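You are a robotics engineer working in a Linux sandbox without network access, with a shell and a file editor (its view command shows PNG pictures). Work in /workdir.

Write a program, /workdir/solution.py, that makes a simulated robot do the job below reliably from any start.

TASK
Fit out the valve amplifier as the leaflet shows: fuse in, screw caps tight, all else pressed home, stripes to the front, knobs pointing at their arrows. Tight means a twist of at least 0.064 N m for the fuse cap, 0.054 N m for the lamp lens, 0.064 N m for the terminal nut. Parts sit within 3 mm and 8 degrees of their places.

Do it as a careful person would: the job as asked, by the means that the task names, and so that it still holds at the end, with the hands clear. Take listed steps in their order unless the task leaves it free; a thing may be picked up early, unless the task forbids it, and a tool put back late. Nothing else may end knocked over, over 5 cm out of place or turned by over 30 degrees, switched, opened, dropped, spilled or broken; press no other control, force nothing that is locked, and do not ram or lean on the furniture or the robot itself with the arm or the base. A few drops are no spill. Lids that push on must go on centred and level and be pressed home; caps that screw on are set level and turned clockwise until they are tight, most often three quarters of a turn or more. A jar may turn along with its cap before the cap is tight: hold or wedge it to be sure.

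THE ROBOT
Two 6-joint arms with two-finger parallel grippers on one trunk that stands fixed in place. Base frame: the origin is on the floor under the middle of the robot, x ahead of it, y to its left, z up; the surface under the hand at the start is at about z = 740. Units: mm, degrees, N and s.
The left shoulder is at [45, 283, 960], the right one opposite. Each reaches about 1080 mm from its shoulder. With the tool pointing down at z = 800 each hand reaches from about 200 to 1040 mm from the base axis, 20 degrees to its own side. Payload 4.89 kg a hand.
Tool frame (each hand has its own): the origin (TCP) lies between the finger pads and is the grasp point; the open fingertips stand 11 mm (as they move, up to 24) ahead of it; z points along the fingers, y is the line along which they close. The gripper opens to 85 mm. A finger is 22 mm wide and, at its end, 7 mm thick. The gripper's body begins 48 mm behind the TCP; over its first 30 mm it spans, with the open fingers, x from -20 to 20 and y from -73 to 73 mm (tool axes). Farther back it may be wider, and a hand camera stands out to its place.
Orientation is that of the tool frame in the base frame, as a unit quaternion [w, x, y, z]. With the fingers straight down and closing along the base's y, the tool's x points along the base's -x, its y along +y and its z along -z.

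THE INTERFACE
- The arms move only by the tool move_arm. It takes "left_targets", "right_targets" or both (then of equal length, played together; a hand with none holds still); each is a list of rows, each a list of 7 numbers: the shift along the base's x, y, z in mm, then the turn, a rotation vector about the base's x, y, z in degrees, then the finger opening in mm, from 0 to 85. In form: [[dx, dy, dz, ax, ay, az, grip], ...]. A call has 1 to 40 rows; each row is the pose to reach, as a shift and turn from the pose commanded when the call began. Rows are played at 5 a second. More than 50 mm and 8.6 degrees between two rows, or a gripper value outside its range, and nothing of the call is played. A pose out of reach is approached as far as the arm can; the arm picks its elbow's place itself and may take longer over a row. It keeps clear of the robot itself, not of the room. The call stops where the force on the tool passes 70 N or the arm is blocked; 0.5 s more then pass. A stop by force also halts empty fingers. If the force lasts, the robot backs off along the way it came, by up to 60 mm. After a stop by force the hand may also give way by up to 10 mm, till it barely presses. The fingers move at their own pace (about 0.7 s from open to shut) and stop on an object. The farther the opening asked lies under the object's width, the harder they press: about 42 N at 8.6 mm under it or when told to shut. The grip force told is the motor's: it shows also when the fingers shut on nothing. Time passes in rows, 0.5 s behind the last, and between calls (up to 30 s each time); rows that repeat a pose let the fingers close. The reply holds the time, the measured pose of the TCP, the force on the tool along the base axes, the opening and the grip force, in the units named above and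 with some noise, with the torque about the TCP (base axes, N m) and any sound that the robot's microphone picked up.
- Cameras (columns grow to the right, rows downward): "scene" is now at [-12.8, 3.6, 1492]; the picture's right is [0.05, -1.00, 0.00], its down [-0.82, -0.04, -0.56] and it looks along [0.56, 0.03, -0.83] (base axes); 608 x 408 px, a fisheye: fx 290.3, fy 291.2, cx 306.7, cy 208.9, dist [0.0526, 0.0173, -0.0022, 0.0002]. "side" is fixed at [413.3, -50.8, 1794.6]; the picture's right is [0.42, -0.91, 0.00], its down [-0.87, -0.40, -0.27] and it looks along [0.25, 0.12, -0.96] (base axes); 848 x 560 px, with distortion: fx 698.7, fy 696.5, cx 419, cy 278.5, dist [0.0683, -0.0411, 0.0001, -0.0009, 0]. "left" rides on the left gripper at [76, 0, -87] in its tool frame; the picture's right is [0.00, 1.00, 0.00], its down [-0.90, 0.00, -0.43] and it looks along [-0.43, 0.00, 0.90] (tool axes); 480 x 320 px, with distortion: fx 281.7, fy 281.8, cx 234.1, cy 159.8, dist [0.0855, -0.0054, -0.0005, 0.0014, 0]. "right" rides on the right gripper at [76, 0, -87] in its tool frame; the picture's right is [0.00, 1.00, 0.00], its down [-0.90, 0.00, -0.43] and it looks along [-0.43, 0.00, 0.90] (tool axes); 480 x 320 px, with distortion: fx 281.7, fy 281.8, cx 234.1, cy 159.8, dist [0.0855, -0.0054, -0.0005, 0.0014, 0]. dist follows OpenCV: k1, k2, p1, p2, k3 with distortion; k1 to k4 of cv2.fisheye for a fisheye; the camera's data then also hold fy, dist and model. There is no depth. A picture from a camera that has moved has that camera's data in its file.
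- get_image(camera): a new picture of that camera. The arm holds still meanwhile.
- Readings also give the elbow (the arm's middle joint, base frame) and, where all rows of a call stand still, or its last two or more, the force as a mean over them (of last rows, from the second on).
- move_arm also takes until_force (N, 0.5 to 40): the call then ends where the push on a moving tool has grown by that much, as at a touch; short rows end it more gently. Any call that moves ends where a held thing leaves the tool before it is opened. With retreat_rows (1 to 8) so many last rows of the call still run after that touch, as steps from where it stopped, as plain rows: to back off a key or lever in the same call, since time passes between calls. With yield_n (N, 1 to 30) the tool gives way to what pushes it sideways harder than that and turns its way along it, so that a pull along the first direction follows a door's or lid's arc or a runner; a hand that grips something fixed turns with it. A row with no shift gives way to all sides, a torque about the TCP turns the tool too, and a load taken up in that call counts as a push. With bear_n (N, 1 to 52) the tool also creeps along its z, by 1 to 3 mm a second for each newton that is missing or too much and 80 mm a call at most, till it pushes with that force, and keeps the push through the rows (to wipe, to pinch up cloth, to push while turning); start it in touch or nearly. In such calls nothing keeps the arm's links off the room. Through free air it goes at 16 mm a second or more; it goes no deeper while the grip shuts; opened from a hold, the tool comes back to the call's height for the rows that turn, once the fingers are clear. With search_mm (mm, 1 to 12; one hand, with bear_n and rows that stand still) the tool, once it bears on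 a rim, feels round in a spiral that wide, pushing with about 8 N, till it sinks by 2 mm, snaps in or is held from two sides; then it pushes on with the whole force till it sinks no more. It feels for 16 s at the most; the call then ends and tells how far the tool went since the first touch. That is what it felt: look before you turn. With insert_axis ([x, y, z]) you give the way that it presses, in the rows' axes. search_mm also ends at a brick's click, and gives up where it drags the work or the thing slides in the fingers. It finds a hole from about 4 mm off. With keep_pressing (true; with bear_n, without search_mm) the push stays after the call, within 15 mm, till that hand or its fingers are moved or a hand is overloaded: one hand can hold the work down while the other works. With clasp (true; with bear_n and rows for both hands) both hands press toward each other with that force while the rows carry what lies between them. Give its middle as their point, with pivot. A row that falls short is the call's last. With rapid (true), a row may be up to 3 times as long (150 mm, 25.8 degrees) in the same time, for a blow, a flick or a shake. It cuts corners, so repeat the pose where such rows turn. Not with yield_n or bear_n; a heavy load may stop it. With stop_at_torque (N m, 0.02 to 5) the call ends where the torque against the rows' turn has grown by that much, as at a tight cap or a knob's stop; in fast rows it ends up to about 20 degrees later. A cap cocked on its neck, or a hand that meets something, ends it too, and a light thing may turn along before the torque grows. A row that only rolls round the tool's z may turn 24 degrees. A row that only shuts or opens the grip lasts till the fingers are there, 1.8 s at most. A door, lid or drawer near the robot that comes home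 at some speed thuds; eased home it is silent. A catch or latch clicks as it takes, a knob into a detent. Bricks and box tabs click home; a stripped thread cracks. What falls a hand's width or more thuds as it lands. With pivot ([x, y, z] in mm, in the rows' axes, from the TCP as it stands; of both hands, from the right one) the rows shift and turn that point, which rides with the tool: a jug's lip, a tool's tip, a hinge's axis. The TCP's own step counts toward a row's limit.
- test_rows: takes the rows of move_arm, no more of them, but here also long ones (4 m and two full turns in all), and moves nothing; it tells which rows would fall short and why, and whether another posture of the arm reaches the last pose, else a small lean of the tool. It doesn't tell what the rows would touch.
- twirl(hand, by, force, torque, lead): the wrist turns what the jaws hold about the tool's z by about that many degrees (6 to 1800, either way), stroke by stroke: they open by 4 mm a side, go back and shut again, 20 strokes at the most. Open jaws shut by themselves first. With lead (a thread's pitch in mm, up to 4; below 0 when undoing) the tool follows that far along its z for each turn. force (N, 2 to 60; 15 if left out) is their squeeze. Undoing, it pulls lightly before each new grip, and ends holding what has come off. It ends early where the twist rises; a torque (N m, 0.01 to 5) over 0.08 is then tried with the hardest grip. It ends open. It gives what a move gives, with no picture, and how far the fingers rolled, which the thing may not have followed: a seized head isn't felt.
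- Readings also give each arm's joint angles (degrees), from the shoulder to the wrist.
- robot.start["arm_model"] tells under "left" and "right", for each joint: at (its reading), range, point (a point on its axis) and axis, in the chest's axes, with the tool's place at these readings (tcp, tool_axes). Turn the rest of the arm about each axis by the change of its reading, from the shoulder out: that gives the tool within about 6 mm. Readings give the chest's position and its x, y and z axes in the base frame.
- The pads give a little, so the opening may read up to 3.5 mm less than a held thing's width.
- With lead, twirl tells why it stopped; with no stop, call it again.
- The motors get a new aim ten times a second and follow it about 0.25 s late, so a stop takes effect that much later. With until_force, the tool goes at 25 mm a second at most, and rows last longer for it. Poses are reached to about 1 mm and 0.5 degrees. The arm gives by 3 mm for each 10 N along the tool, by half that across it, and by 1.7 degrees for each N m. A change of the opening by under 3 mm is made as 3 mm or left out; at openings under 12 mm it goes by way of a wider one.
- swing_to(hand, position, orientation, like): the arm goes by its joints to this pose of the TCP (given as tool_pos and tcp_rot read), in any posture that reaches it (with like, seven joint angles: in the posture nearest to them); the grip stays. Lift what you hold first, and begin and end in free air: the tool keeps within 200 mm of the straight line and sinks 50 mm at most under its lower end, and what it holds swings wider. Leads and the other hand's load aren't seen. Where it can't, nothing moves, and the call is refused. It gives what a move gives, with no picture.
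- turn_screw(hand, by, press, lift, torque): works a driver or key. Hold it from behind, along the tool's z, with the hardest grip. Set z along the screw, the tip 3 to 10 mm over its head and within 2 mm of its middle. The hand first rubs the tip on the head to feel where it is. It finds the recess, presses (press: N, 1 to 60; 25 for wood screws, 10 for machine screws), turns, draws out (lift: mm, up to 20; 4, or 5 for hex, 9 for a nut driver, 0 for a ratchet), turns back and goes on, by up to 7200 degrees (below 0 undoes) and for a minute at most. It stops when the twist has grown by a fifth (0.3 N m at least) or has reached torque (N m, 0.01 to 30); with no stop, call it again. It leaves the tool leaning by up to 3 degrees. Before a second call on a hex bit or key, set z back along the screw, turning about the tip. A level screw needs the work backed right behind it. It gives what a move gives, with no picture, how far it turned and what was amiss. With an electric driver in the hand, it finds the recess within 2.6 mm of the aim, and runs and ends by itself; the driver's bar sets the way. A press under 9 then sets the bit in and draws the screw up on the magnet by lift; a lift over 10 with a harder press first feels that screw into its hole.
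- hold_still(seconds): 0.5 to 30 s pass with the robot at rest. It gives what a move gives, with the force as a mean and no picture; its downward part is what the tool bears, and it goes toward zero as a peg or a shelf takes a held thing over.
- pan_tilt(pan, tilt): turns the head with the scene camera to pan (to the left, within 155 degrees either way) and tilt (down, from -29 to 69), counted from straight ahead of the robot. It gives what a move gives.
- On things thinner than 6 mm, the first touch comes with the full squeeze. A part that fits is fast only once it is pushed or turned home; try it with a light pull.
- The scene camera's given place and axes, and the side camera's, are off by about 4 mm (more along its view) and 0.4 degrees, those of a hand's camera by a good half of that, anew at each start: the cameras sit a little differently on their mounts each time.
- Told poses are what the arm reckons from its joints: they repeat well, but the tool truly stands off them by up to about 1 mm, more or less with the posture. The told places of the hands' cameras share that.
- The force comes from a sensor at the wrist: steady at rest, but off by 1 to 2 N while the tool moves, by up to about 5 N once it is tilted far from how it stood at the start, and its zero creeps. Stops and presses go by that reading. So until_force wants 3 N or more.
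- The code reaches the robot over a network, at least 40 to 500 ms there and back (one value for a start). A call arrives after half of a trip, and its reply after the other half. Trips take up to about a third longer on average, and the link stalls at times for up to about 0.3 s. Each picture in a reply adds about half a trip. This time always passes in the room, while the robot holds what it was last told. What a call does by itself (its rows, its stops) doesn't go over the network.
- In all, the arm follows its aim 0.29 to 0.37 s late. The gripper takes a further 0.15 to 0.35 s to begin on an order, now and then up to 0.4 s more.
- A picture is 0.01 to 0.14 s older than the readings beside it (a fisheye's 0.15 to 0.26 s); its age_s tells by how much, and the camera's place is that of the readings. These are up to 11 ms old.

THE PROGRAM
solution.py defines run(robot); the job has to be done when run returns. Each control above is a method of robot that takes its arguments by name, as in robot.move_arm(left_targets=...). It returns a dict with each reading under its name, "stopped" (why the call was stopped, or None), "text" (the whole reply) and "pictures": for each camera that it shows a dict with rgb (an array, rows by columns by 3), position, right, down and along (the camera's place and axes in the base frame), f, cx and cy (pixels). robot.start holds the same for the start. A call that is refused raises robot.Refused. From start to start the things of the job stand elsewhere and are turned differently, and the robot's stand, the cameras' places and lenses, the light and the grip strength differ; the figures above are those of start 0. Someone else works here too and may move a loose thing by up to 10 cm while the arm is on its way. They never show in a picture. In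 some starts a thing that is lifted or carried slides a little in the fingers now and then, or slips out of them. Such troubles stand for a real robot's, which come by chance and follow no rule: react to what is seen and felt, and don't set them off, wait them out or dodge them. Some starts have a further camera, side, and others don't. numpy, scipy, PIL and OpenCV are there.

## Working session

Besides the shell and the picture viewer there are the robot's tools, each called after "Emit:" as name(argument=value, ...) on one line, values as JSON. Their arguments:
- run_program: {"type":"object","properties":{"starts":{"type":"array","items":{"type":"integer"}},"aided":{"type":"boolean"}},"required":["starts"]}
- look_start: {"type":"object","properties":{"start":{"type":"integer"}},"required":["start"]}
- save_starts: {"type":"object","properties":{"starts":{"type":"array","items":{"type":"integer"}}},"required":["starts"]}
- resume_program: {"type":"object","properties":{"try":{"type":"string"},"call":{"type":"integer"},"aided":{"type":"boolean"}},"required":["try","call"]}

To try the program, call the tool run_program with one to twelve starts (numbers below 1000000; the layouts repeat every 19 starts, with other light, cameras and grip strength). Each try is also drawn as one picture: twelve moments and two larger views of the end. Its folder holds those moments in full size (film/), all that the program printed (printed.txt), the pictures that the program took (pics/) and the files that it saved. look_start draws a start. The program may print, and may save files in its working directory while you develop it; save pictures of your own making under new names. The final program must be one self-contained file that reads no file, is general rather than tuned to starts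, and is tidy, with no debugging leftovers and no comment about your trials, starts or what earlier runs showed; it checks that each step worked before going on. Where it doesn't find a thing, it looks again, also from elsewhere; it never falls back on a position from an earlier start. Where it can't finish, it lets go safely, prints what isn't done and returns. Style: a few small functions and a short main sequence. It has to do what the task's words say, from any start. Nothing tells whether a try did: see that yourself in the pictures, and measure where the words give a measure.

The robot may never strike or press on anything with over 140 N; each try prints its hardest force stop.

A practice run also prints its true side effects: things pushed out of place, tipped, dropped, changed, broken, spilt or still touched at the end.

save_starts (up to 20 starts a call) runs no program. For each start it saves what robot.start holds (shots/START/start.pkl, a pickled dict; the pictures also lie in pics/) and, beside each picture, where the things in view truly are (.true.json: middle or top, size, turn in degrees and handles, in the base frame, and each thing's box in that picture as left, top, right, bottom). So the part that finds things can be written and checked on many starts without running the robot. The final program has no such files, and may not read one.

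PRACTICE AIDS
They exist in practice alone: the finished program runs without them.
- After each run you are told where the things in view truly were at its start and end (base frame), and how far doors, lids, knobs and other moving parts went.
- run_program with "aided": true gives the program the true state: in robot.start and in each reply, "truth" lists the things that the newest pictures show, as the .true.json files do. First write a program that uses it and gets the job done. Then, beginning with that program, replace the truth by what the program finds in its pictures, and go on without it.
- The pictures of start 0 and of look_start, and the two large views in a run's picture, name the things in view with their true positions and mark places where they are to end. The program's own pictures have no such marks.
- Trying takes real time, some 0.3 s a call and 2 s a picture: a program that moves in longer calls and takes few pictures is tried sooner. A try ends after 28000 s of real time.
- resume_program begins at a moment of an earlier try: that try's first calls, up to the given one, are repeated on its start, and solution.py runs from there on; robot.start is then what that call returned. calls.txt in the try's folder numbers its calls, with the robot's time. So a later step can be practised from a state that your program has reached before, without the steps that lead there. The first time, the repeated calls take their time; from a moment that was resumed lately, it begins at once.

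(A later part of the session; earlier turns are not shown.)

Emit:
run_program(starts=[57,59,72,75,42,43,45,47,49,50,51,55], aided=true)

```text
start 57: the program ran to its end; ended at 1976 s after 777 calls; force stops 0; side effects: va filter0 on the floor; picture: runs/027_start57/film.png
truly, at the start (base frame, mm): amplifier chassis middle [644.0, 51.0, 793.0], turned -106.0 degrees; cartridge fuse middle [595.0, 334.0, 760.0], turned 90.0 degrees; output valve middle [805.0, 266.0, 807.0], turned 90.0 degrees; output valve middle [805.0, 334.0, 807.0], turned 90.0 degrees; rectifier valve middle [735.0, 266.0, 796.0], turned 90.0 degrees; driver valve middle [595.0, 266.0, 780.0], turned 90.0 degrees; driver valve middle [665.0, 266.0, 780.0], turned 90.0 degrees; filter capacitor middle [807.0, 73.0, 754.0], turned 50.0 degrees; filter capacitor middle [506.0, 273.0, 754.0], turned 125.0 degrees; screening can middle [923.0, -148.0, 755.0], turned 147.0 degrees; screening can middle [606.0, -193.0, 755.0], turned -46.0 degrees; pointer knob middle [803.0, -140.0, 748.0], turned 160.0 degrees; pointer knob middle [691.0, -284.0, 748.0], turned -111.0 degrees; pointer knob middle [804.0, -208.0, 748.0], turned -62.0 degrees; fuse cap middle [751.0, -163.0, 753.0], turned -111.0 degrees; lamp lens middle [831.0, -46.0, 749.0], turned 180.0 degrees
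truly, at the end (base frame, mm): amplifier chassis middle [644.0, 51.0, 793.0], turned -106.0 degrees; cartridge fuse middle [620.0, 191.0, 808.0], turned 33.0 degrees; output valve middle [805.0, 266.0, 807.0], turned 90.0 degrees; output valve middle [805.0, 334.0, 807.0], turned 90.0 degrees; rectifier valve middle [737.0, 264.0, 796.0], turned 89.0 degrees; driver valve middle [595.0, 266.0, 780.0], turned 90.0 degrees; driver valve middle [664.0, 265.0, 780.0], turned 91.0 degrees; filter capacitor middle [223.0, 277.0, 14.0], turned -132.0 degrees; filter capacitor middle [713.0, 81.0, 812.0], turned 74.0 degrees; screening can middle [923.0, -148.0, 755.0], turned 147.0 degrees; screening can middle [606.0, -193.0, 755.0], turned -46.0 degrees; pointer knob middle [584.0, 68.0, 801.0], turned -108.0 degrees; pointer knob middle [596.0, 109.0, 801.0], turned -107.0 degrees; pointer knob middle [573.0, 28.0, 801.0], turned -171.0 degrees; fuse cap middle [620.0, 191.0, 815.0], turned -173.0 degrees; lamp lens middle [609.0, 152.0, 803.0], turned -134.0 degrees
Looking again: the fuse cap is not where it was seen.
Looking again: the capacitor left the fingers.
Looking again: the capacitor is not where it was seen.
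Looking again: no capacitor is to be seen.
dev stop

start 59: the program ran to its end; ended at 2367 s after 853 calls; force stops 0; side effects: none; picture: runs/027_start59/film.png
truly, at the start (base frame, mm): amplifier chassis middle [690.0, -105.0, 793.0], turned -90.0 degrees; cartridge fuse middle [545.0, 184.0, 760.0], turned 90.0 degrees; output valve middle [755.0, 116.0, 807.0], turned 90.0 degrees; output valve middle [755.0, 184.0, 807.0], turned 90.0 degrees; rectifier valve middle [685.0, 116.0, 796.0], turned 90.0 degrees; driver valve middle [545.0, 116.0, 780.0], turned 90.0 degrees; driver valve middle [615.0, 116.0, 780.0], turned 90.0 degrees; filter capacitor middle [924.0, 172.0, 754.0], turned 172.0 degrees; filter capacitor middle [517.0, 37.0, 754.0], turned -111.0 degrees; screening can middle [810.0, -188.0, 755.0], turned -127.0 degrees; screening can middle [529.0, -293.0, 755.0], turned -131.0 degrees; pointer knob middle [672.0, -302.0, 748.0], turned 53.0 degrees; pointer knob middle [685.0, -354.0, 748.0], turned -122.0 degrees; pointer knob middle [608.0, -314.0, 748.0], turned -92.0 degrees; fuse cap middle [640.0, -421.0, 753.0], turned -61.0 degrees; lamp lens middle [527.0, -61.0, 749.0], turned -36.0 degrees
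truly, at the end (base frame, mm): amplifier chassis middle [690.0, -105.0, 793.0], turned -90.0 degrees; cartridge fuse middle [628.0, 23.0, 808.0], turned 75.0 degrees; output valve middle [687.0, -17.0, 837.0], turned 90.0 degrees; output valve middle [687.0, -193.0, 837.0], turned 90.0 degrees; rectifier valve middle [748.0, -105.0, 826.0], turned 90.0 degrees; driver valve middle [687.0, -76.0, 810.0], turned 180.0 degrees; driver valve middle [687.0, -134.0, 810.0], turned 90.0 degrees; filter capacitor middle [748.0, -153.0, 812.0], turned 90.0 degrees; filter capacitor middle [748.0, -57.0, 812.0], turned 90.0 degrees; screening can middle [687.0, -134.0, 819.0], turned -162.0 degrees; screening can middle [687.0, -76.0, 819.0], turned 165.0 degrees; pointer knob middle [628.0, -105.0, 801.0], turned -91.0 degrees; pointer knob middle [628.0, -147.0, 801.0], turned -89.0 degrees; pointer knob middle [628.0, -63.0, 801.0], turned -89.0 degrees; fuse cap middle [628.0, 23.0, 815.0], turned 61.0 degrees; lamp lens middle [628.0, -18.0, 803.0], turned 86.0 degrees
The amplifier is fitted out.

start 72: the program ran to its end; ended at 2076 s after 853 calls; force stops 0; side effects: none; picture: runs/027_start72/film.png
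truly, at the start (base frame, mm): amplifier chassis middle [618.0, -34.0, 793.0], turned -2.0 degrees; cartridge fuse middle [495.0, 234.0, 760.0], turned 90.0 degrees; output valve middle [705.0, 166.0, 807.0], turned 90.0 degrees; output valve middle [705.0, 234.0, 807.0], turned 90.0 degrees; rectifier valve middle [635.0, 166.0, 796.0], turned 90.0 degrees; driver valve middle [495.0, 166.0, 780.0], turned 90.0 degrees; driver valve middle [565.0, 166.0, 780.0], turned 90.0 degrees; filter capacitor middle [687.0, 100.0, 754.0], turned -120.0 degrees; filter capacitor middle [436.0, 177.0, 754.0], turned 175.0 degrees; screening can middle [588.0, -174.0, 755.0], turned -4.0 degrees; screening can middle [541.0, -420.0, 755.0], turned -3.0 degrees; pointer knob middle [723.0, -187.0, 748.0], turned -153.0 degrees; pointer knob middle [747.0, -250.0, 748.0], turned -23.0 degrees; pointer knob middle [577.0, -225.0, 748.0], turned -99.0 degrees; fuse cap middle [510.0, -318.0, 749.0], turned -160.0 degrees; lamp lens middle [621.0, -315.0, 749.0], turned -96.0 degrees
truly, at the end (base frame, mm): amplifier chassis middle [618.0, -34.0, 793.0], turned -2.0 degrees; cartridge fuse middle [488.0, -91.0, 808.0], turned -107.0 degrees; output valve middle [705.0, 166.0, 807.0], turned 90.0 degrees; output valve middle [705.0, 234.0, 807.0], turned 90.0 degrees; rectifier valve middle [635.0, 166.0, 796.0], turned 90.0 degrees; driver valve middle [495.0, 166.0, 780.0], turned 90.0 degrees; driver valve middle [565.0, 166.0, 780.0], turned 90.0 degrees; filter capacitor middle [687.0, 100.0, 754.0], turned -120.0 degrees; filter capacitor middle [572.0, 26.0, 812.0], turned 178.0 degrees; screening can middle [588.0, -174.0, 755.0], turned -4.0 degrees; screening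 can middle [541.0, -420.0, 755.0], turned -3.0 degrees; pointer knob middle [616.0, -96.0, 801.0], turned -4.0 degrees; pointer knob middle [658.0, -97.0, 801.0], turned -1.0 degrees; pointer knob middle [574.0, -94.0, 801.0], turned -1.0 degrees; fuse cap middle [488.0, -91.0, 815.0], turned 155.0 degrees; lamp lens middle [529.0, -92.0, 803.0], turned -50.0 degrees
Looking again: the knob is not home.
Looking again: the knob sticks.
Looking again: the capacitor left the fingers.
Looking again: no fingertip gets there.
dev stop

start 75: the program ran to its end; ended at 1020 s after 450 calls; force stops 0; side effects: none; picture: runs/027_start75/film.png
truly, at the start (base frame, mm): amplifier chassis middle [744.0, 53.0, 793.0], turned 8.0 degrees; cartridge fuse middle [645.0, 284.0, 760.0], turned 90.0 degrees; output valve middle [855.0, 216.0, 807.0], turned 90.0 degrees; output valve middle [855.0, 284.0, 807.0], turned 90.0 degrees; rectifier valve middle [785.0, 216.0, 796.0], turned 90.0 degrees; driver valve middle [645.0, 216.0, 780.0], turned 90.0 degrees; driver valve middle [715.0, 216.0, 780.0], turned 90.0 degrees; filter capacitor middle [785.0, 284.0, 781.0], turned 90.0 degrees; filter capacitor middle [561.0, 218.0, 754.0], turned 99.0 degrees; screening can middle [655.0, -172.0, 755.0], turned 68.0 degrees; screening can middle [785.0, -130.0, 755.0], turned -107.0 degrees; pointer knob middle [905.0, -224.0, 748.0], turned -88.0 degrees; pointer knob middle [776.0, -247.0, 748.0], turned -73.0 degrees; pointer knob middle [702.0, -243.0, 748.0], turned -77.0 degrees; fuse cap middle [801.0, -191.0, 753.0], turned -65.0 degrees; lamp lens middle [863.0, -186.0, 749.0], turned -88.0 degrees
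truly, at the end (base frame, mm): amplifier chassis middle [744.0, 53.0, 793.0], turned 8.0 degrees; cartridge fuse middle [626.0, -26.0, 808.0], turned 53.0 degrees; output valve middle [855.0, 216.0, 807.0], turned 90.0 degrees; output valve middle [855.0, 284.0, 807.0], turned 90.0 degrees; rectifier valve middle [785.0, 216.0, 796.0], turned 90.0 degrees; driver valve middle [645.0, 216.0, 780.0], turned 90.0 degrees; driver valve middle [715.0, 216.0, 780.0], turned 90.0 degrees; filter capacitor middle [785.0, 284.0, 781.0], turned 90.0 degrees; filter capacitor middle [561.0, 218.0, 754.0], turned 99.0 degrees; screening can middle [655.0, -172.0, 755.0], turned 68.0 degrees; screening can middle [785.0, -130.0, 755.0], turned -107.0 degrees; pointer knob middle [905.0, -224.0, 748.0], turned -88.0 degrees; pointer knob middle [776.0, -247.0, 748.0], turned -73.0 degrees; pointer knob middle [702.0, -243.0, 748.0], turned -77.0 degrees; fuse cap middle [626.0, -26.0, 815.0], turned -175.0 degrees; lamp lens middle [666.0, -20.0, 803.0], turned -109.0 degrees
Looking again: row 1 steps farther than a row can; nothing moved.
Looking again: no black nut is to be seen.
Looking again: no black nut is to be seen.
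Looking again: no black nut is to be seen.
dev stop

start 42: the program ran to its end; ended at 2247 s after 780 calls; force stops 0; side effects: none; picture: runs/027_start42/film.png
truly, at the start (base frame, mm): amplifier chassis middle [640.0, 95.0, 793.0], turned -90.0 degrees; cartridge fuse middle [496.0, 373.0, 760.0], turned 87.0 degrees; output valve middle [703.0, 295.0, 807.0], turned 87.0 degrees; output valve middle [706.0, 363.0, 807.0], turned 87.0 degrees; rectifier valve middle [633.0, 298.0, 796.0], turned 87.0 degrees; driver valve middle [493.0, 305.0, 780.0], turned 87.0 degrees; driver valve middle [563.0, 301.0, 780.0], turned 87.0 degrees; filter capacitor middle [413.0, 366.0, 754.0], turned 163.0 degrees; filter capacitor middle [473.0, 75.0, 754.0], turned -73.0 degrees; screening can middle [508.0, -114.0, 755.0], turned -87.0 degrees; screening can middle [443.0, -88.0, 755.0], turned -104.0 degrees; pointer knob middle [636.0, -97.0, 748.0], turned 56.0 degrees; pointer knob middle [696.0, -179.0, 748.0], turned -102.0 degrees; pointer knob middle [590.0, -136.0, 748.0], turned -106.0 degrees; fuse cap middle [499.0, -178.0, 753.0], turned -104.0 degrees; lamp lens middle [687.0, -137.0, 749.0], turned -94.0 degrees
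truly, at the end (base frame, mm): amplifier chassis middle [640.0, 95.0, 793.0], turned -90.0 degrees; cartridge fuse middle [577.0, 223.0, 808.0], turned 165.0 degrees; output valve middle [637.0, 183.0, 837.0], turned 90.0 degrees; output valve middle [637.0, 7.0, 837.0], turned 90.0 degrees; rectifier valve middle [698.0, 95.0, 826.0], turned 90.0 degrees; driver valve middle [637.0, 124.0, 810.0], turned -180.0 degrees; driver valve middle [637.0, 66.0, 810.0], turned 90.0 degrees; filter capacitor middle [698.0, 143.0, 812.0], turned 90.0 degrees; filter capacitor middle [698.0, 47.0, 812.0], turned 90.0 degrees; screening can middle [637.0, 66.0, 819.0], turned -135.0 degrees; screening can middle [637.0, 124.0, 819.0], turned -149.0 degrees; pointer knob middle [578.0, 95.0, 801.0], turned -87.0 degrees; pointer knob middle [578.0, 53.0, 801.0], turned -91.0 degrees; pointer knob middle [578.0, 137.0, 801.0], turned -90.0 degrees; fuse cap middle [578.0, 223.0, 815.0], turned 20.0 degrees; lamp lens middle [578.0, 182.0, 803.0], turned 0.0 degrees
The amplifier is fitted out.

start 43: the program ran to its end; ended at 2058 s after 856 calls; force stops 0; side effects: none; picture: runs/027_start43/film.png
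truly, at the start (base frame, mm): amplifier chassis middle [690.0, 95.0, 793.0], turned -90.0 degrees; cartridge fuse middle [584.0, 384.0, 760.0], turned 90.0 degrees; output valve middle [794.0, 316.0, 807.0], turned 90.0 degrees; output valve middle [794.0, 384.0, 807.0], turned 90.0 degrees; rectifier valve middle [724.0, 316.0, 796.0], turned 90.0 degrees; driver valve middle [584.0, 316.0, 780.0], turned 90.0 degrees; driver valve middle [654.0, 316.0, 780.0], turned 90.0 degrees; filter capacitor middle [478.0, 327.0, 754.0], turned 27.0 degrees; filter capacitor middle [479.0, 191.0, 754.0], turned 43.0 degrees; screening can middle [629.0, -265.0, 755.0], turned 71.0 degrees; screening can middle [761.0, -130.0, 755.0], turned 87.0 degrees; pointer knob middle [699.0, -85.0, 748.0], turned -92.0 degrees; pointer knob middle [706.0, -152.0, 748.0], turned -92.0 degrees; pointer knob middle [664.0, -156.0, 748.0], turned -91.0 degrees; fuse cap middle [557.0, -191.0, 753.0], turned -99.0 degrees; lamp lens middle [616.0, -124.0, 749.0], turned -53.0 degrees
truly, at the end (base frame, mm): amplifier chassis middle [690.0, 95.0, 793.0], turned -90.0 degrees; cartridge fuse middle [628.0, 223.0, 808.0], turned 120.0 degrees; output valve middle [687.0, 7.0, 837.0], turned 90.0 degrees; output valve middle [687.0, 183.0, 837.0], turned 90.0 degrees; rectifier valve middle [748.0, 95.0, 826.0], turned 90.0 degrees; driver valve middle [687.0, 124.0, 810.0], turned 0.0 degrees; driver valve middle [687.0, 66.0, 810.0], turned 0.0 degrees; filter capacitor middle [748.0, 143.0, 812.0], turned 90.0 degrees; filter capacitor middle [748.0, 47.0, 812.0], turned 90.0 degrees; screening can middle [687.0, 124.0, 819.0], turned 164.0 degrees; screening can middle [687.0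, 66.0, 819.0], turned 179.0 degrees; pointer knob middle [628.0, 95.0, 801.0], turned -91.0 degrees; pointer knob middle [628.0, 53.0, 801.0], turned -90.0 degrees; pointer knob middle [628.0, 137.0, 801.0], turned -88.0 degrees; fuse cap middle [628.0, 223.0, 815.0], turned -107.0 degrees; lamp lens middle [628.0, 182.0, 803.0], turned 39.0 degrees
Looking again: the fuse cap is not where it was seen.
The amplifier is fitted out.

start 45: the program ran to its end; ended at 2121 s after 798 calls; force stops 0; side effects: none; picture: runs/027_start45/film.png
truly, at the start (base frame, mm): amplifier chassis middle [690.0, 95.0, 793.0], turned -90.0 degrees; cartridge fuse middle [565.0, 368.0, 760.0], turned 88.0 degrees; output valve middle [772.0, 292.0, 807.0], turned 88.0 degrees; output valve middle [775.0, 360.0, 807.0], turned 88.0 degrees; rectifier valve middle [702.0, 294.0, 796.0], turned 88.0 degrees; driver valve middle [562.0, 300.0, 780.0], turned 88.0 degrees; driver valve middle [632.0, 297.0, 780.0], turned 88.0 degrees; filter capacitor middle [478.0, 357.0, 754.0], turned 129.0 degrees; filter capacitor middle [485.0, 44.0, 754.0], turned -180.0 degrees; screening can middle [783.0, -157.0, 755.0], turned -13.0 degrees; screening can middle [545.0, -290.0, 755.0], turned 139.0 degrees; pointer knob middle [705.0, -123.0, 748.0], turned -110.0 degrees; pointer knob middle [560.0, -138.0, 748.0], turned 105.0 degrees; pointer knob middle [556.0, -11.0, 748.0], turned -102.0 degrees; fuse cap middle [545.0, -189.0, 753.0], turned -74.0 degrees; lamp lens middle [547.0, 32.0, 749.0], turned -38.0 degrees
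truly, at the end (base frame, mm): amplifier chassis middle [690.0, 95.0, 793.0], turned -90.0 degrees; cartridge fuse middle [628.0, 224.0, 808.0], turned -30.0 degrees; output valve middle [687.0, 183.0, 837.0], turned 90.0 degrees; output valve middle [686.0, 7.0, 837.0], turned 90.0 degrees; rectifier valve middle [748.0, 95.0, 826.0], turned 90.0 degrees; driver valve middle [687.0, 124.0, 810.0], turned 180.0 degrees; driver valve middle [687.0, 66.0, 810.0], turned 0.0 degrees; filter capacitor middle [748.0, 143.0, 812.0], turned 90.0 degrees; filter capacitor middle [748.0, 47.0, 812.0], turned 90.0 degrees; screening can middle [687.0, 66.0, 819.0], turned -107.0 degrees; screening can middle [687.0, 124.0, 819.0], turned -44.0 degrees; pointer knob middle [628.0, 53.0, 801.0], turned -88.0 degrees; pointer knob middle [628.0, 95.0, 801.0], turned -90.0 degrees; pointer knob middle [628.0, 137.0, 801.0], turned -91.0 degrees; fuse cap middle [628.0, 223.0, 815.0], turned -71.0 degrees; lamp lens middle [628.0, 182.0, 803.0], turned 100.0 degrees
The amplifier is fitted out.

start 47: the program ran to its end; ended at 1977 s after 833 calls; force stops 0; side effects: none; picture: runs/027_start47/film.png
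truly, at the start (base frame, mm): amplifier chassis middle [562.0, 34.0, 793.0], turned -157.0 degrees; cartridge fuse middle [485.0, 318.0, 760.0], turned 89.0 degrees; output valve middle [694.0, 247.0, 807.0], turned 89.0 degrees; output valve middle [695.0, 315.0, 807.0], turned 89.0 degrees; rectifier valve middle [624.0, 248.0, 796.0], turned 89.0 degrees; driver valve middle [484.0, 250.0, 780.0], turned 89.0 degrees; driver valve middle [554.0, 249.0, 780.0], turned 89.0 degrees; filter capacitor middle [437.0, 214.0, 753.0], turned -128.0 degrees; filter capacitor middle [767.0, 308.0, 754.0], turned 0.0 degrees; screening can middle [716.0, -233.0, 755.0], turned -175.0 degrees; screening can middle [524.0, -320.0, 755.0], turned 129.0 degrees; pointer knob middle [640.0, -178.0, 748.0], turned 21.0 degrees; pointer knob middle [633.0, -237.0, 748.0], turned -88.0 degrees; pointer knob middle [528.0, -194.0, 748.0], turned 130.0 degrees; fuse cap middle [535.0, -140.0, 753.0], turned -85.0 degrees; lamp lens middle [763.0, -57.0, 749.0], turned -158.0 degrees
truly, at the end (base frame, mm): amplifier chassis middle [562.0, 34.0, 793.0], turned -157.0 degrees; cartridge fuse middle [656.0, 141.0, 808.0], turned 8.0 degrees; output valve middle [642.0, 71.0, 837.0], turned 23.0 degrees; output valve middle [480.0, 2.0, 837.0], turned 23.0 degrees; rectifier valve middle [584.0, -19.0, 826.0], turned 23.0 degrees; driver valve middle [588.0, 48.0, 810.0], turned -67.0 degrees; driver valve middle [534.0, 26.0, 810.0], turned -157.0 degrees; filter capacitor middle [629.0, -1.0, 812.0], turned 23.0 degrees; filter capacitor middle [540.0, -38.0, 812.0], turned 23.0 degrees; screening can middle [534.0, 26.0, 819.0], turned -36.0 degrees; screening can middle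 [588.0, 48.0, 819.0], turned -130.0 degrees; pointer knob middle [499.0, 75.0, 801.0], turned -157.0 degrees; pointer knob middle [538.0, 91.0, 801.0], turned -156.0 degrees; pointer knob middle [577.0, 108.0, 801.0], turned -157.0 degrees; fuse cap middle [656.0, 141.0, 815.0], turned -31.0 degrees; lamp lens middle [618.0, 125.0, 803.0], turned -129.0 degrees
The amplifier is fitted out.

start 49: the program ran to its end; ended at 2243 s after 835 calls; force stops 0; side effects: none; picture: runs/027_start49/film.png
truly, at the start (base frame, mm): amplifier chassis middle [708.0, -57.0, 793.0], turned -92.0 degrees; cartridge fuse middle [545.0, 234.0, 760.0], turned 90.0 degrees; output valve middle [755.0, 166.0, 807.0], turned 90.0 degrees; output valve middle [755.0, 234.0, 807.0], turned 90.0 degrees; rectifier valve middle [685.0, 166.0, 796.0], turned 90.0 degrees; driver valve middle [545.0, 166.0, 780.0], turned 90.0 degrees; driver valve middle [615.0, 166.0, 780.0], turned 90.0 degrees; filter capacitor middle [504.0, 27.0, 754.0], turned 126.0 degrees; filter capacitor middle [462.0, 164.0, 754.0], turned -169.0 degrees; screening can middle [544.0, -190.0, 755.0], turned 58.0 degrees; screening can middle [779.0, -301.0, 755.0], turned 140.0 degrees; pointer knob middle [707.0, -279.0, 748.0], turned -73.0 degrees; pointer knob middle [577.0, -322.0, 748.0], turned -129.0 degrees; pointer knob middle [690.0, -329.0, 748.0], turned -83.0 degrees; fuse cap middle [632.0, -314.0, 753.0], turned -104.0 degrees; lamp lens middle [506.0, -49.0, 749.0], turned -107.0 degrees
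truly, at the end (base frame, mm): amplifier chassis middle [708.0, -57.0, 793.0], turned -92.0 degrees; cartridge fuse middle [650.0, 73.0, 808.0], turned 58.0 degrees; output valve middle [708.0, 31.0, 837.0], turned 88.0 degrees; output valve middle [702.0, -145.0, 837.0], turned 88.0 degrees; rectifier valve middle [766.0, -59.0, 826.0], turned 88.0 degrees; driver valve middle [706.0, -28.0, 810.0], turned 178.0 degrees; driver valve middle [704.0, -86.0, 810.0], turned 178.0 degrees; filter capacitor middle [764.0, -107.0, 812.0], turned 88.0 degrees; filter capacitor middle [768.0, -11.0, 812.0], turned 88.0 degrees; screening can middle [706.0, -28.0, 819.0], turned -123.0 degrees; screening can middle [704.0, -86.0, 819.0], turned -91.0 degrees; pointer knob middle [644.0, -97.0, 801.0], turned -93.0 degrees; pointer knob middle [647.0, -13.0, 801.0], turned -92.0 degrees; pointer knob middle [646.0, -55.0, 801.0], turned -92.0 degrees; fuse cap middle [651.0, 73.0, 815.0], turned -89.0 degrees; lamp lens middle [649.0, 32.0, 803.0], turned -78.0 degrees
The amplifier is fitted out.

start 50: the program ran to its end; ended at 2190 s after 832 calls; force stops 0; side effects: none; picture: runs/027_start50/film.png
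truly, at the start (base frame, mm): amplifier chassis middle [685.0, 72.0, 793.0], turned -91.0 degrees; cartridge fuse middle [545.0, 334.0, 760.0], turned 90.0 degrees; output valve middle [755.0, 266.0, 807.0], turned 90.0 degrees; output valve middle [755.0, 334.0, 807.0], turned 90.0 degrees; rectifier valve middle [685.0, 266.0, 796.0], turned 90.0 degrees; driver valve middle [545.0, 266.0, 780.0], turned 90.0 degrees; driver valve middle [615.0, 266.0, 780.0], turned 90.0 degrees; filter capacitor middle [521.0, 16.0, 754.0], turned 82.0 degrees; filter capacitor middle [456.0, 139.0, 753.0], turned 97.0 degrees; screening can middle [525.0, -93.0, 755.0], turned -99.0 degrees; screening can middle [764.0, -154.0, 755.0], turned -36.0 degrees; pointer knob middle [559.0, -179.0, 748.0], turned -82.0 degrees; pointer knob middle [695.0, -201.0, 748.0], turned -86.0 degrees; pointer knob middle [630.0, -189.0, 748.0], turned 25.0 degrees; fuse cap middle [690.0, -241.0, 753.0], turned -84.0 degrees; lamp lens middle [563.0, -292.0, 749.0], turned -81.0 degrees
truly, at the end (base frame, mm): amplifier chassis middle [685.0, 72.0, 793.0], turned -91.0 degrees; cartridge fuse middle [625.0, 202.0, 808.0], turned -46.0 degrees; output valve middle [680.0, -16.0, 837.0], turned 89.0 degrees; output valve middle [684.0, 160.0, 837.0], turned 89.0 degrees; rectifier valve middle [743.0, 71.0, 826.0], turned 89.0 degrees; driver valve middle [682.0, 101.0, 810.0], turned -91.0 degrees; driver valve middle [681.0, 43.0, 810.0], turned 89.0 degrees; filter capacitor middle [742.0, 23.0, 812.0], turned 89.0 degrees; filter capacitor middle [744.0, 119.0, 812.0], turned 89.0 degrees; screening can middle [682.0, 101.0, 819.0], turned -105.0 degrees; screening can middle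 [681.0, 43.0, 819.0], turned -103.0 degrees; pointer knob middle [624.0, 115.0, 801.0], turned -91.0 degrees; pointer knob middle [622.0, 31.0, 801.0], turned -90.0 degrees; pointer knob middle [623.0, 73.0, 801.0], turned -76.0 degrees; fuse cap middle [625.0, 201.0, 815.0], turned -66.0 degrees; lamp lens middle [625.0, 160.0, 803.0], turned -20.0 degrees
The amplifier is fitted out.

start 51: the program ran to its end; ended at 2117 s after 870 calls; force stops 0; side effects: none; picture: runs/027_start51/film.png
truly, at the start (base frame, mm): amplifier chassis middle [740.0, 45.0, 793.0], turned -90.0 degrees; cartridge fuse middle [629.0, 325.0, 760.0], turned 91.0 degrees; output valve middle [839.0, 259.0, 807.0], turned 91.0 degrees; output valve middle [839.0, 327.0, 807.0], turned 91.0 degrees; rectifier valve middle [769.0, 258.0, 796.0], turned 91.0 degrees; driver valve middle [630.0, 257.0, 780.0], turned 91.0 degrees; driver valve middle [699.0, 258.0, 780.0], turned 91.0 degrees; filter capacitor middle [557.0, 135.0, 754.0], turned -102.0 degrees; filter capacitor middle [542.0, 311.0, 754.0], turned 122.0 degrees; screening can middle [624.0, -171.0, 755.0], turned -98.0 degrees; screening can middle [570.0, 43.0, 755.0], turned 143.0 degrees; pointer knob middle [743.0, -184.0, 748.0], turned -159.0 degrees; pointer knob middle [747.0, -231.0, 748.0], turned -83.0 degrees; pointer knob middle [578.0, -111.0, 748.0], turned -93.0 degrees; fuse cap middle [757.0, -141.0, 753.0], turned -121.0 degrees; lamp lens middle [802.0, -165.0, 749.0], turned -85.0 degrees
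truly, at the end (base frame, mm): amplifier chassis middle [740.0, 45.0, 793.0], turned -90.0 degrees; cartridge fuse middle [678.0, 173.0, 808.0], turned 45.0 degrees; output valve middle [737.0, -43.0, 837.0], turned 90.0 degrees; output valve middle [737.0, 133.0, 837.0], turned 90.0 degrees; rectifier valve middle [798.0, 45.0, 826.0], turned 90.0 degrees; driver valve middle [737.0, 74.0, 810.0], turned 180.0 degrees; driver valve middle [737.0, 16.0, 810.0], turned 0.0 degrees; filter capacitor middle [798.0, -3.0, 812.0], turned 90.0 degrees; filter capacitor middle [798.0, 93.0, 812.0], turned 90.0 degrees; screening can middle [737.0, 16.0, 819.0], turned 105.0 degrees; screening can middle [737.0, 74.0, 819.0], turned 119.0 degrees; pointer knob middle [678.0, 45.0, 801.0], turned -91.0 degrees; pointer knob middle [678.0, 3.0, 801.0], turned -88.0 degrees; pointer knob middle [678.0, 87.0, 801.0], turned -89.0 degrees; fuse cap middle [678.0, 173.0, 815.0], turned 167.0 degrees; lamp lens middle [678.0, 132.0, 803.0], turned -92.0 degrees
Looking again: the lamp lens is not where it was seen.
The amplifier is fitted out.

start 55: the program ran to its end; ended at 2055 s after 812 calls; force stops 0; side effects: none; picture: runs/027_start55/film.png
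truly, at the start (base frame, mm): amplifier chassis middle [740.0, -5.0, 793.0], turned -90.0 degrees; cartridge fuse middle [595.0, 284.0, 760.0], turned 90.0 degrees; output valve middle [805.0, 216.0, 807.0], turned 90.0 degrees; output valve middle [805.0, 284.0, 807.0], turned 90.0 degrees; rectifier valve middle [735.0, 216.0, 796.0], turned 90.0 degrees; driver valve middle [595.0, 216.0, 780.0], turned 90.0 degrees; driver valve middle [665.0, 216.0, 780.0], turned 90.0 degrees; filter capacitor middle [531.0, 112.0, 754.0], turned -169.0 degrees; filter capacitor middle [545.0, 8.0, 754.0], turned -41.0 degrees; screening can middle [572.0, -428.0, 755.0], turned -98.0 degrees; screening can middle [536.0, -219.0, 755.0], turned 131.0 degrees; pointer knob middle [718.0, -196.0, 748.0], turned -92.0 degrees; pointer knob middle [825.0, -234.0, 748.0], turned -70.0 degrees; pointer knob middle [660.0, -222.0, 748.0], turned -114.0 degrees; fuse cap middle [599.0, -231.0, 753.0], turned -97.0 degrees; lamp lens middle [691.0, -270.0, 749.0], turned 180.0 degrees
truly, at the end (base frame, mm): amplifier chassis middle [740.0, -5.0, 793.0], turned -90.0 degrees; cartridge fuse middle [677.0, 123.0, 808.0], turned -90.0 degrees; output valve middle [737.0, 83.0, 837.0], turned 90.0 degrees; output valve middle [737.0, -93.0, 837.0], turned 90.0 degrees; rectifier valve middle [798.0, -5.0, 826.0], turned 90.0 degrees; driver valve middle [737.0, 24.0, 810.0], turned -90.0 degrees; driver valve middle [737.0, -34.0, 810.0], turned 0.0 degrees; filter capacitor middle [798.0, 43.0, 812.0], turned 90.0 degrees; filter capacitor middle [798.0, -53.0, 812.0], turned 90.0 degrees; screening can middle [737.0, -34.0, 819.0], turned -151.0 degrees; screening can middle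 [737.0, 24.0, 819.0], turned -122.0 degrees; pointer knob middle [678.0, -5.0, 801.0], turned -89.0 degrees; pointer knob middle [678.0, -47.0, 801.0], turned -89.0 degrees; pointer knob middle [678.0, 37.0, 801.0], turned -90.0 degrees; fuse cap middle [678.0, 123.0, 815.0], turned 15.0 degrees; lamp lens middle [678.0, 82.0, 803.0], turned -178.0 degrees
The amplifier is fitted out.
```

```bash
cd /workdir/runs; f=027_start57/log.txt; grep -v "merit\|twirl" $f | cut -c1-210 | sed -n '/=== 5 knob/,$p' | head -120
```

```text
 444   1356  fill =========== 5 knob real 962 cpu 48
 444   1356   find_mark 
 451   1368    refit -> knob [ 691.7 -284.7  748. ] S0 q0.62 | err [ 0.7 -0.7  0. ] dyaw 21 tilt 0 n57
 451   1368    mark_in -> 1.39 -20.7
 451   1368   pick_up right [ 691.7 -284.7  768.    54.3    0. ] w22 o36 c10.4 to [596.6 108.4 792. ]
 454   1373    refit -> knob [ 692.2 -284.7  748. ] S-21 q0.56 | err [ 1.2 -0.7  0. ] dyaw 0 tilt 0 n60
 454   1373    mark_in -> 1.31 3.7
 458   1380   install 
 462   1386    refit_chassis -> [-0.2  0.6  0.9] -0.1 q0.91 n80 err [0.2 0.3] HELD knob [597.3 108.  828.2] S-16 q0.74 | err [ 0.3  0.  -0.8] dyaw 1 tilt 0 gap 22.3
 462   1386    mark_in -> 0.88 4.5
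 464   1392    sink -> 0.5 F5 [596.1 109.  822.   58.7   0. ] [-0.9, -0.1, 2.3]
 465   1395    heard snap
 465   1395    sink -> -0.9 F18 [596.2 108.7 820.6  58.7  -0.1] [-1.2, -0.6, 0.9]
 467   1397  press 
 470   1405   sink -> 1.7 F25 [597.2 107.9 833.6  60.   -0.5] [-1.3, 0.4, 2.4]
 471   1406  fill =========== 6 knob real 992 cpu 49
 471   1406   find_mark 
 477   1415    refit -> knob [ 803.1 -140.   748. ] S0 q0.63 | err [0.1 0.  0. ] dyaw 110 tilt 0 n58
 477   1415    mark_in -> 1.45 -107.2
 479   1418    refit -> knob [ 802.5 -139.7  748. ] S-107 q0.55 | err [-0.5  0.3  0. ] dyaw 3 tilt 0 n57
 479   1418    mark_in -> 1.16 -1.2
 479   1418   pick_up right [ 802.5 -139.7  768.    26.5    0. ] w22 o36 c10.4 to [584.9  68.1 792. ]
 483   1424    refit -> knob [ 803.3 -139.9  748. ] S-108 q0.57 | err [0.3 0.1 0. ] dyaw 2 tilt 0 n61
 483   1424    mark_in -> 1.26 0.2
 487   1431   install 
 491   1437    refit_chassis -> [-0.2  0.4  0.4] 0.1 q0.87 n100 err [0.2 0.1] HELD knob [585.3  67.1 828.5] S-16 q0.65 | err [ 0.3  0.1 -0.5] dyaw 2 tilt 1 gap 22.8
 491   1437    mark_in -> 1.15 1.1
 493   1443    sink -> 0.7 F5 [584.2  69.1 820.5 118.8   0.1] [-0.9, 1.2, 2.0]
 494   1446    heard snap
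 494   1446    sink -> -0.4 F18 [584.   69.1 819.4 118.8   0.1] [-2.0, 0.4, 0.4]
 496   1448  press 
 499   1456   sink -> 2.0 F25 [585.8  67.7 833.9 119.8  -0.1] [-1.2, 0.3, 1.8]
 500   1457  fill =========== 7 knob real 1022 cpu 50
 500   1457   find_mark 
 505   1466    refit -> knob [ 805.2 -208.1  748. ] S0 q0.58 | err [ 1.2 -0.1  0. ] dyaw -28 tilt 0 n58
 505   1466    mark_in -> 1.44 27.5
 507   1468    refit -> knob [ 804.6 -208.2  748. ] S28 q0.63 | err [ 0.6 -0.2  0. ] dyaw -0 tilt 0 n57
 507   1468    mark_in -> 1.40 0.7
 507   1468   pick_up right [ 804.6 -208.2  768.   103.2    0. ] w22 o36 c10.4 to [573.1  27.7 792. ]
 510   1474    refit -> knob [ 804.  -207.5  748. ] S28 q0.54 | err [0.  0.5 0. ] dyaw 0 tilt 0 n60
 510   1474    mark_in -> 0.75 2.2
 514   1480   install 
 518   1486    refit_chassis -> [-0.4  0.1  0.7] -0.0 q0.89 n122 err [ 0.1 -0.2] HELD knob [573.2  27.  828.1] S-16 q0.66 | err [0.2 0.  5.1] dyaw -0 tilt 0 gap 22.8
 518   1486    mark_in -> 0.35 65.4
 520   1492    sink -> 6.6 F5 [573.6  27.9 827.5  -6.4   0.5] [-1.2, 0.2, 1.6]
 521   1495    heard snap
 521   1495    sink -> 5.3 F18 [573.5  27.9 826.2  -6.4   0.5] [-0.5, 0.1, 1.9]
 523   1498  press 
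 526   1505   sink -> 1.7 F25 [573.6  27.7 833.6   0.   -0.1] [-1.5, 0.5, 2.5]
 527   1506  fill =========== 8 capacitor real 1054 cpu 51
 527   1506   find_bottom 
 535   1521    refit -> capacitor [496.7 266.4 753.4] L35 q0.54 | err [-9.3 -6.6 -0.6] yaw 125 tilt 90 n178
 535   1521    pattern -> 0.086
 535   1521    pattern -> 0.470
 535   1521   find_bottom -> capacitor [505.7 272.7 753.4] L-145 q0.57 | err [-0.3 -0.3 -0.6] yaw 125 tilt 90
 535   1521   pick_up left [490.  261.7 767.   35.   45. ] w27 o41 c12.6 to [665.5 333.8 760. ]
 542   1540    refit -> capacitor [507.8 273.8 753.4] L-145 q0.62 | err [ 1.8  0.8 -0.6] yaw 125 tilt 90 n69
 546   1548   set_down [657.8 344.8 800.3 125.  -45. ]
 551   1559    sink -> 9.3 F5 [657.6 344.8 809.6 125.1 -45.1] [-0.4, 1.3, 3.5]
 554   1563    is_caught -> False 1.3 [0.5 1.5 1.1] [-1.1  1.6  1.2]
 555   1568    search l [655.6, 346.0, 806.1] [-0.3, 1.2, 1.2]  the held thing left the tool [[-1.7, 1.1, -3.4]]
 555   1568  TROUBLE the capacitor left the fingers ['run', 'fill', 'set_down', 'lower_into', 'search', 'play', 'play']
 555   1568  last reply: t: 1568.0 left_tool_pos: [655.6, 346.0, 806.1] left_tcp_rot: [0.178, 0.821, -0.425, 0.338] left_contact_force: [-0.3, 1.2, 1.2] left_mean force: [-0.62, 1.95, 8.29] left_moment: [0.0, 0
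 555   1568  let_go 
 556   1570  survey 
 609   1645  survey -> chassis [644.3  50.7] -106.2 rack [700.4 299.6] -0.1 cloud 49225 can 607,-194L 0.48*0.59; capacitor 804,77L 0.47*0.59; can 924,-148L 0.47*0.48; capacitor 709,300L 0.42*0.58
 609   1645  fill =========== 8 capacitor real 1146 cpu 65
 609   1645   find_bottom 
 621   1682    refit -> capacitor [712.8 296.6 773.4] L142 q0.55 | err [ 8.8 -7.4 -0.6] yaw -127 tilt 90 n153
 621   1682    pattern -> 0.2
 621   1682    pattern -> 0.378
 621   1682   find_bottom -> capacitor [704.1 303.3 773.4] L-38 q0.58 | err [ 0.1 -0.7 -0.6] yaw -127 tilt 90
 621   1682   pick_up left [692.5 312.2 787.  -37.5  45. ] w27 o41 c16.0 to [455.1 164.7 753.4]
 625   1690    refit -> capacitor [704.5 302.7 773.4] L-37 q0.70 | err [ 0.5 -1.3 -0.6] yaw -127 tilt 90 n75
 629   1698   set_down [461.1 167.2 767.4  22.5  45. ]
 633   1707    sink -> 6.1 F4 [461.1 167.1 767.5  22.7  44.8] [-0.1, 0.6, 1.3]
 636   1711   find_bottom 
 642   1721    refit -> capacitor [473.7 171.  753.4] L23 q0.54 | err [-0.3 -0.   0.4] yaw -67 tilt 90 n176
 642   1721    pattern -> 0.475
 642   1721    pattern -> 0.039
 642   1721   find_bottom -> capacitor [473.7 171.  753.4] L23 q0.58 | err [-0.3 -0.   0.4] yaw -67 tilt 90
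 642   1721   pick_up left [491.3 178.4 767.   22.9 -45. ] w27 o41 c11.6 to [665.5 333.7 760. ]
 648   1736    refit -> capacitor [474.  171.1 753.4] L23 q0.51 | err [0.  0.1 0.4] yaw -67 tilt 90 n89
 652   1744   set_down [652.5 339.  800.8 -22.1  45. ]
 657   1755    sink -> -0.0 F5 [652.9 339.3 800.8 -22.3  44.9] [0.5, 0.0, 1.6]
 659   1759   find_mark 
 664   1767    refit -> capacitor [666.  333.8 781.5] S-22 q0.61 | err [-0.  -0.2  0.5] dyaw -26 tilt 0 n89
 664   1767    mark_in -> 0.02 -103.2
 666   1771    refit -> capacitor [665.8 333.8 781.5] S-22 q0.46 | err [-0.2 -0.2  0.5] dyaw -26 tilt 0 n87
 666   1771    mark_in -> 0.51 25.6
 666   1771   pick_up left [665.8 333.8 808.7 228.5   0. ] w27 o41 c9.0 to [713.4  80.6 790. ]
 672   1787    refit -> capacitor [665.6 333.6 781.5] S3 q0.61 | err [-0.4 -0.4  0.5] dyaw -1 tilt 0 n78
 672   1787    mark_in -> 0.24 2.4
 676   1795   install 
 681   1804    refit_chassis -> [-0.3  0.6 -0.3] -0.1 q0.86 n182 err [0.  0.3] HELD capacitor [713.7  81.2 838.4] S164 q0.58 | err [-0.3  0.2 -0.6] dyaw -1 tilt 0 gap 26.4
 681   1804    mark_in -> 0.45 4.0
 683   1810    sink -> 6.1 F9 [713.2  80.8 844.4  28.4   0.1] [-0.7, -0.4, 0.6]
 684   1814    heard snap
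 684   1814    sink -> 0.3 F18 [713.3  80.8 838.6  28.4   0.1] [-1.1, 0.2, 1.6]
 686   1817  press 
 689   1825   sink -> 0.1 F25 [714.1  80.4 868.   29.9   0.1] [-0.9, 0.2, 1.2]
 690   1826  fill =========== 9 capacitor real 1257 cpu 74
 690   1826   find_bottom 
 700   1845    refit -> capacitor [807.2  72.6 753.4] L125 q0.41 | err [ 0.2 -0.4 -0.6] yaw 50 tilt 90 n178
 700   1845    pattern -> 0.462
 700   1845    pattern -> 0.051
 700   1845   find_bottom -> capacitor [807.2  72.6 753.4] L125 q0.59 | err [ 0.2 -0.4 -0.6] yaw 50 tilt 90
 700   1845   pick_up left [807.7  71.8 770.1 305.2   0. ] w27 o41 c10.2 to [484.6 201.6 753.4]
 703   1858    refit -> capacitor [807.4  72.  753.4] L125 q0.53 | err [ 0.4 -1.  -0.6] yaw 50 tilt 90 n89
 707   1865   set_down [481.  181.  769.8  80.2   0. ]
 711   1875    sink -> 5.8 F4 [482.1 180.6 769.6  80.2   0.2] [-1.6, 0.0, 1.8]
 713   1879    heard thud
 713   1879   find_bottom 
 720   1895    refit -> capacitor [486.5 176.2 753.4] L-92 q0.18 | err [-226.5   95.2  -58.6] yaw 74 tilt 0 n177
 720   1895  TROUBLE the capacitor is not where it was seen ['run', 'fill', 'find_bottom', 'locate']
 720   1895  last reply: taken
 720   1895  let_go 
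 721   1897  survey 
 777   1976  survey -> chassis [644.3  50.7] -106.2 rack [700.5 299.8] -0.1 cloud 49225 can 607,-194L 0.49*0.59; can 921,-153L 0.47*0.27
 777   1976  fill =========== 9 capacitor real 1359 cpu 98
```

```bash
cd /workdir/runs; for f in 02[57]_*/log.txt; do grep -v "merit\|twirl" $f | awk -v f=${f%%/*} '/pick_up/{p=$0} /set_down/{s=1; next} s&&/sink/{k=$0} s&&/refit ->/{ if (p ~ /75[0-9]\.[0-9 ]*\]$/ || p ~ /749\.1\]$/) {sub(/.*pick_up/,"",p); sub(/.*sink ->/,"",k); x=$0; sub(/.*refit ->/,"",x); print f,p,"|",k,"|",x}; s=0}' | tr -s ' ' | cut -c1-260; done; cd /workdir/dev; python vw.py 27:57 703 716 720 over=0 size=0 sc=1.1 cols=3
```

```text
025_start38 right [ 918.3 -151.3 765.6 56.6 30. ] w58 o72 c14.8 to [785.8 -49. 755. ] | 5.9 F4 [807.5 -69.8 766.6 56.9 30.2] [-2.4, -0.7, 1.2] | screening can [808.7 -68.3 755.1] L-34 q0.41 | err [-0.3 0.7 0.1] yaw -124 tilt 90 n162
025_start39 right [ 688.6 -161.3 768.6 -89.8 -30. ] w26 o40 c18.1 to [ 604. -191.4 749.1] | 6.2 F4 [ 609.1 -175.7 768.8 120.2 -29.5] [1.1, 1.5, 1.0] | fuse cap [ 615.5 -188. 749.1] L30 q0.47 | err [-0.5 -0. 0.1] yaw -64 tilt 88 n150
025_start39 left [ 431.4 -350.3 771.4 47.9 0. ] w30 o44 c6.9 to [ 598.2 -189.2 755. ] | 6.7 F4 [ 585.3 -214.9 772.2 62.9 -0.1] [-0.6, -0.1, 1.3] | screening can [ 582.5 -213.8 755. ] L-117 q0.36 | err [-0.5 0.2 0. ] yaw 153 tilt 90 n163
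025_start40 left [924.1 171.7 769.5 -97.8 15. ] w27 o41 c13.0 to [470. -45.2 753.4] | 6.2 F4 [491.2 -37.1 769.3 22.5 15. ] [1.2, -0.8, -0.6] | capacitor [489.3 -34.4 753.4] L23 q0.63 | err [ 0.3 0.6 -0.6] yaw -55 tilt 90 n177
025_start46 right [563.5 150.8 769.5 -10.9 -15. ] w27 o34 c18.2 to [ 658.1 -173.1 753.4] | 5.7 F4 [ 660.7 -210.6 768.9 -86.2 -15. ] [-0.1, -0.4, 1.1] | capacitor [ 659.6 -194.3 753.4] L-86 q0.52 | err [ 0.6 -0.3 0.4] yaw -176 tilt 90 n177
025_start46 left [624.1 170.2 764. 270. 0. ] w65 o79 c12.1 to [ 679.1 -180.9 753.4] | 6.5 F4 [ 663.4 -195.4 764.6 -45.2 0. ] [-1.0, 0.1, 1.4] | capacitor [ 664.6 -195.7 753.4] L-135 q0.55 | err [0.6 0.3 0.4] yaw -45 tilt 90 n177
025_start46 right [ 787.1 -250.8 771.4 64.3 0. ] w30 o44 c8.7 to [ 643.7 -176. 755. ] | 5.7 F4 [ 656.2 -194.6 770.9 -55.4 -0.1] [0.5, -0.8, 0.9] | screening can [ 663.1 -198.5 754.9] L-55 q0.30 | err [ 0.1 -0.5 -0.1] yaw 34 tilt 90 n163
025_start53 left [ 505.6 -319.1 768.6 20.5 15. ] w18 o32 c16.4 to [ 496.2 -317.7 749.1] | 5.9 F4 [ 495.2 -300.1 769. -84.6 14.9] [0.6, 1.1, 1.6] | fuse cap [ 492.5 -303.4 749.1] L96 q0.25 | err [0.5 2.6 0.1] yaw -170 tilt 88 n150
027_start47 left [436.9 214. 764. 52.1 0. ] w65 o79 c10.3 to [ 626.8 -151.7 753.4] | 5.7 F4 [ 605.7 -154.3 764.4 -83.1 -0.2] [1.7, -0.2, -1.2] | capacitor [ 605.7 -154. 753.4] L-173 q0.55 | err [-0.3 0. 0.4] yaw 97 tilt 90 n177
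027_start49 right [ 777.8 -300.6 771.4 -40.5 0. ] w30 o44 c6.9 to [ 592.9 -286.2 755. ] | 5.9 F4 [ 615.4 -305.8 771.6 -40.3 0.1] [0.8, 0.1, 0.6] | screening can [ 612.4 -308. 755. ] L-41 q0.44 | err [-0.6 -0. 0. ] yaw -131 tilt 90 n160
027_start50 right [ 763.5 -154.4 771.4 324. 0. ] w30 o44 c6.9 to [ 625.4 -156.4 755. ] | 6.0 F4 [ 629.4 -184.1 770.8 99. 0.3] [0.7, -0.5, 1.3] | screening can [ 632.2 -183.6 755. ] L-81 q0.46 | err [0.2 0.4 0. ] yaw 9 tilt 90 n160
027_start57 left [692.5 312.2 787. -37.5 45. ] w27 o41 c16.0 to [455.1 164.7 753.4] | 6.1 F4 [461.1 167.1 767.5 22.7 44.8] [-0.1, 0.6, 1.3] | capacitor [473.7 171. 753.4] L23 q0.54 | err [-0.3 -0. 0.4] yaw -67 tilt 90 n176
027_start57 left [807.7 71.8 770.1 305.2 0. ] w27 o41 c10.2 to [484.6 201.6 753.4] | 5.8 F4 [482.1 180.6 769.6 80.2 0.2] [-1.6, 0.0, 1.8] | capacitor [486.5 176.2 753.4] L-92 q0.18 | err [-226.5 95.2 -58.6] yaw 74 tilt 0 n177
027_start59 left [924.7 170.5 769.5 -98.4 15. ] w27 o41 c13.2 to [498.9 6.7 753.4] | 6.2 F4 [495.7 -16.5 769.4 -98.4 14.9] [-0.8, -1.2, 0.4] | capacitor [497. -14.9 753.4] L-99 q0.43 | err [ 1. -0.9 -0.6] yaw 172 tilt 90 n177
027_start59 right [ 812.5 -186.9 771.2 22.4 -10. ] w30 o61 c21.4 to [ 611.2 -393.7 755. ] | 6.2 F4 [ 615.9 -362.7 770.8 82.5 -10.2] [2.2, -0.1, 0.5] | screening can [ 612.7 -360.2 755. ] L82 q0.56 | err [-0.3 0.8 0. ] yaw 172 tilt 90 n160
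027_start72 left [ 505.6 -319.7 768.6 -158.9 -15. ] w18 o32 c16.4 to [ 487. -314.9 749.1] | 5.0 F4 [ 499.1 -302. 767.3 50.8 -15.2] [0.8, -1.0, 1.6] | fuse cap [ 496.5 -306. 749.1] L50 q0.41 | err [-0.5 0. 0.1] yaw -44 tilt 88 n150
027_start72 right [436. 177.6 764. -5.6 0. ] w65 o79 c10.3 to [ 474.5 -204.7 753.4] | 5.6 F4 [ 467.7 -225.3 763.6 -20.2 0.4] [0.4, 0.0, 0.7] | capacitor [ 467.8 -225. 753.4] L-110 q0.45 | err [ 0.8 -0. 0.4] yaw 160 tilt 90 n178
```

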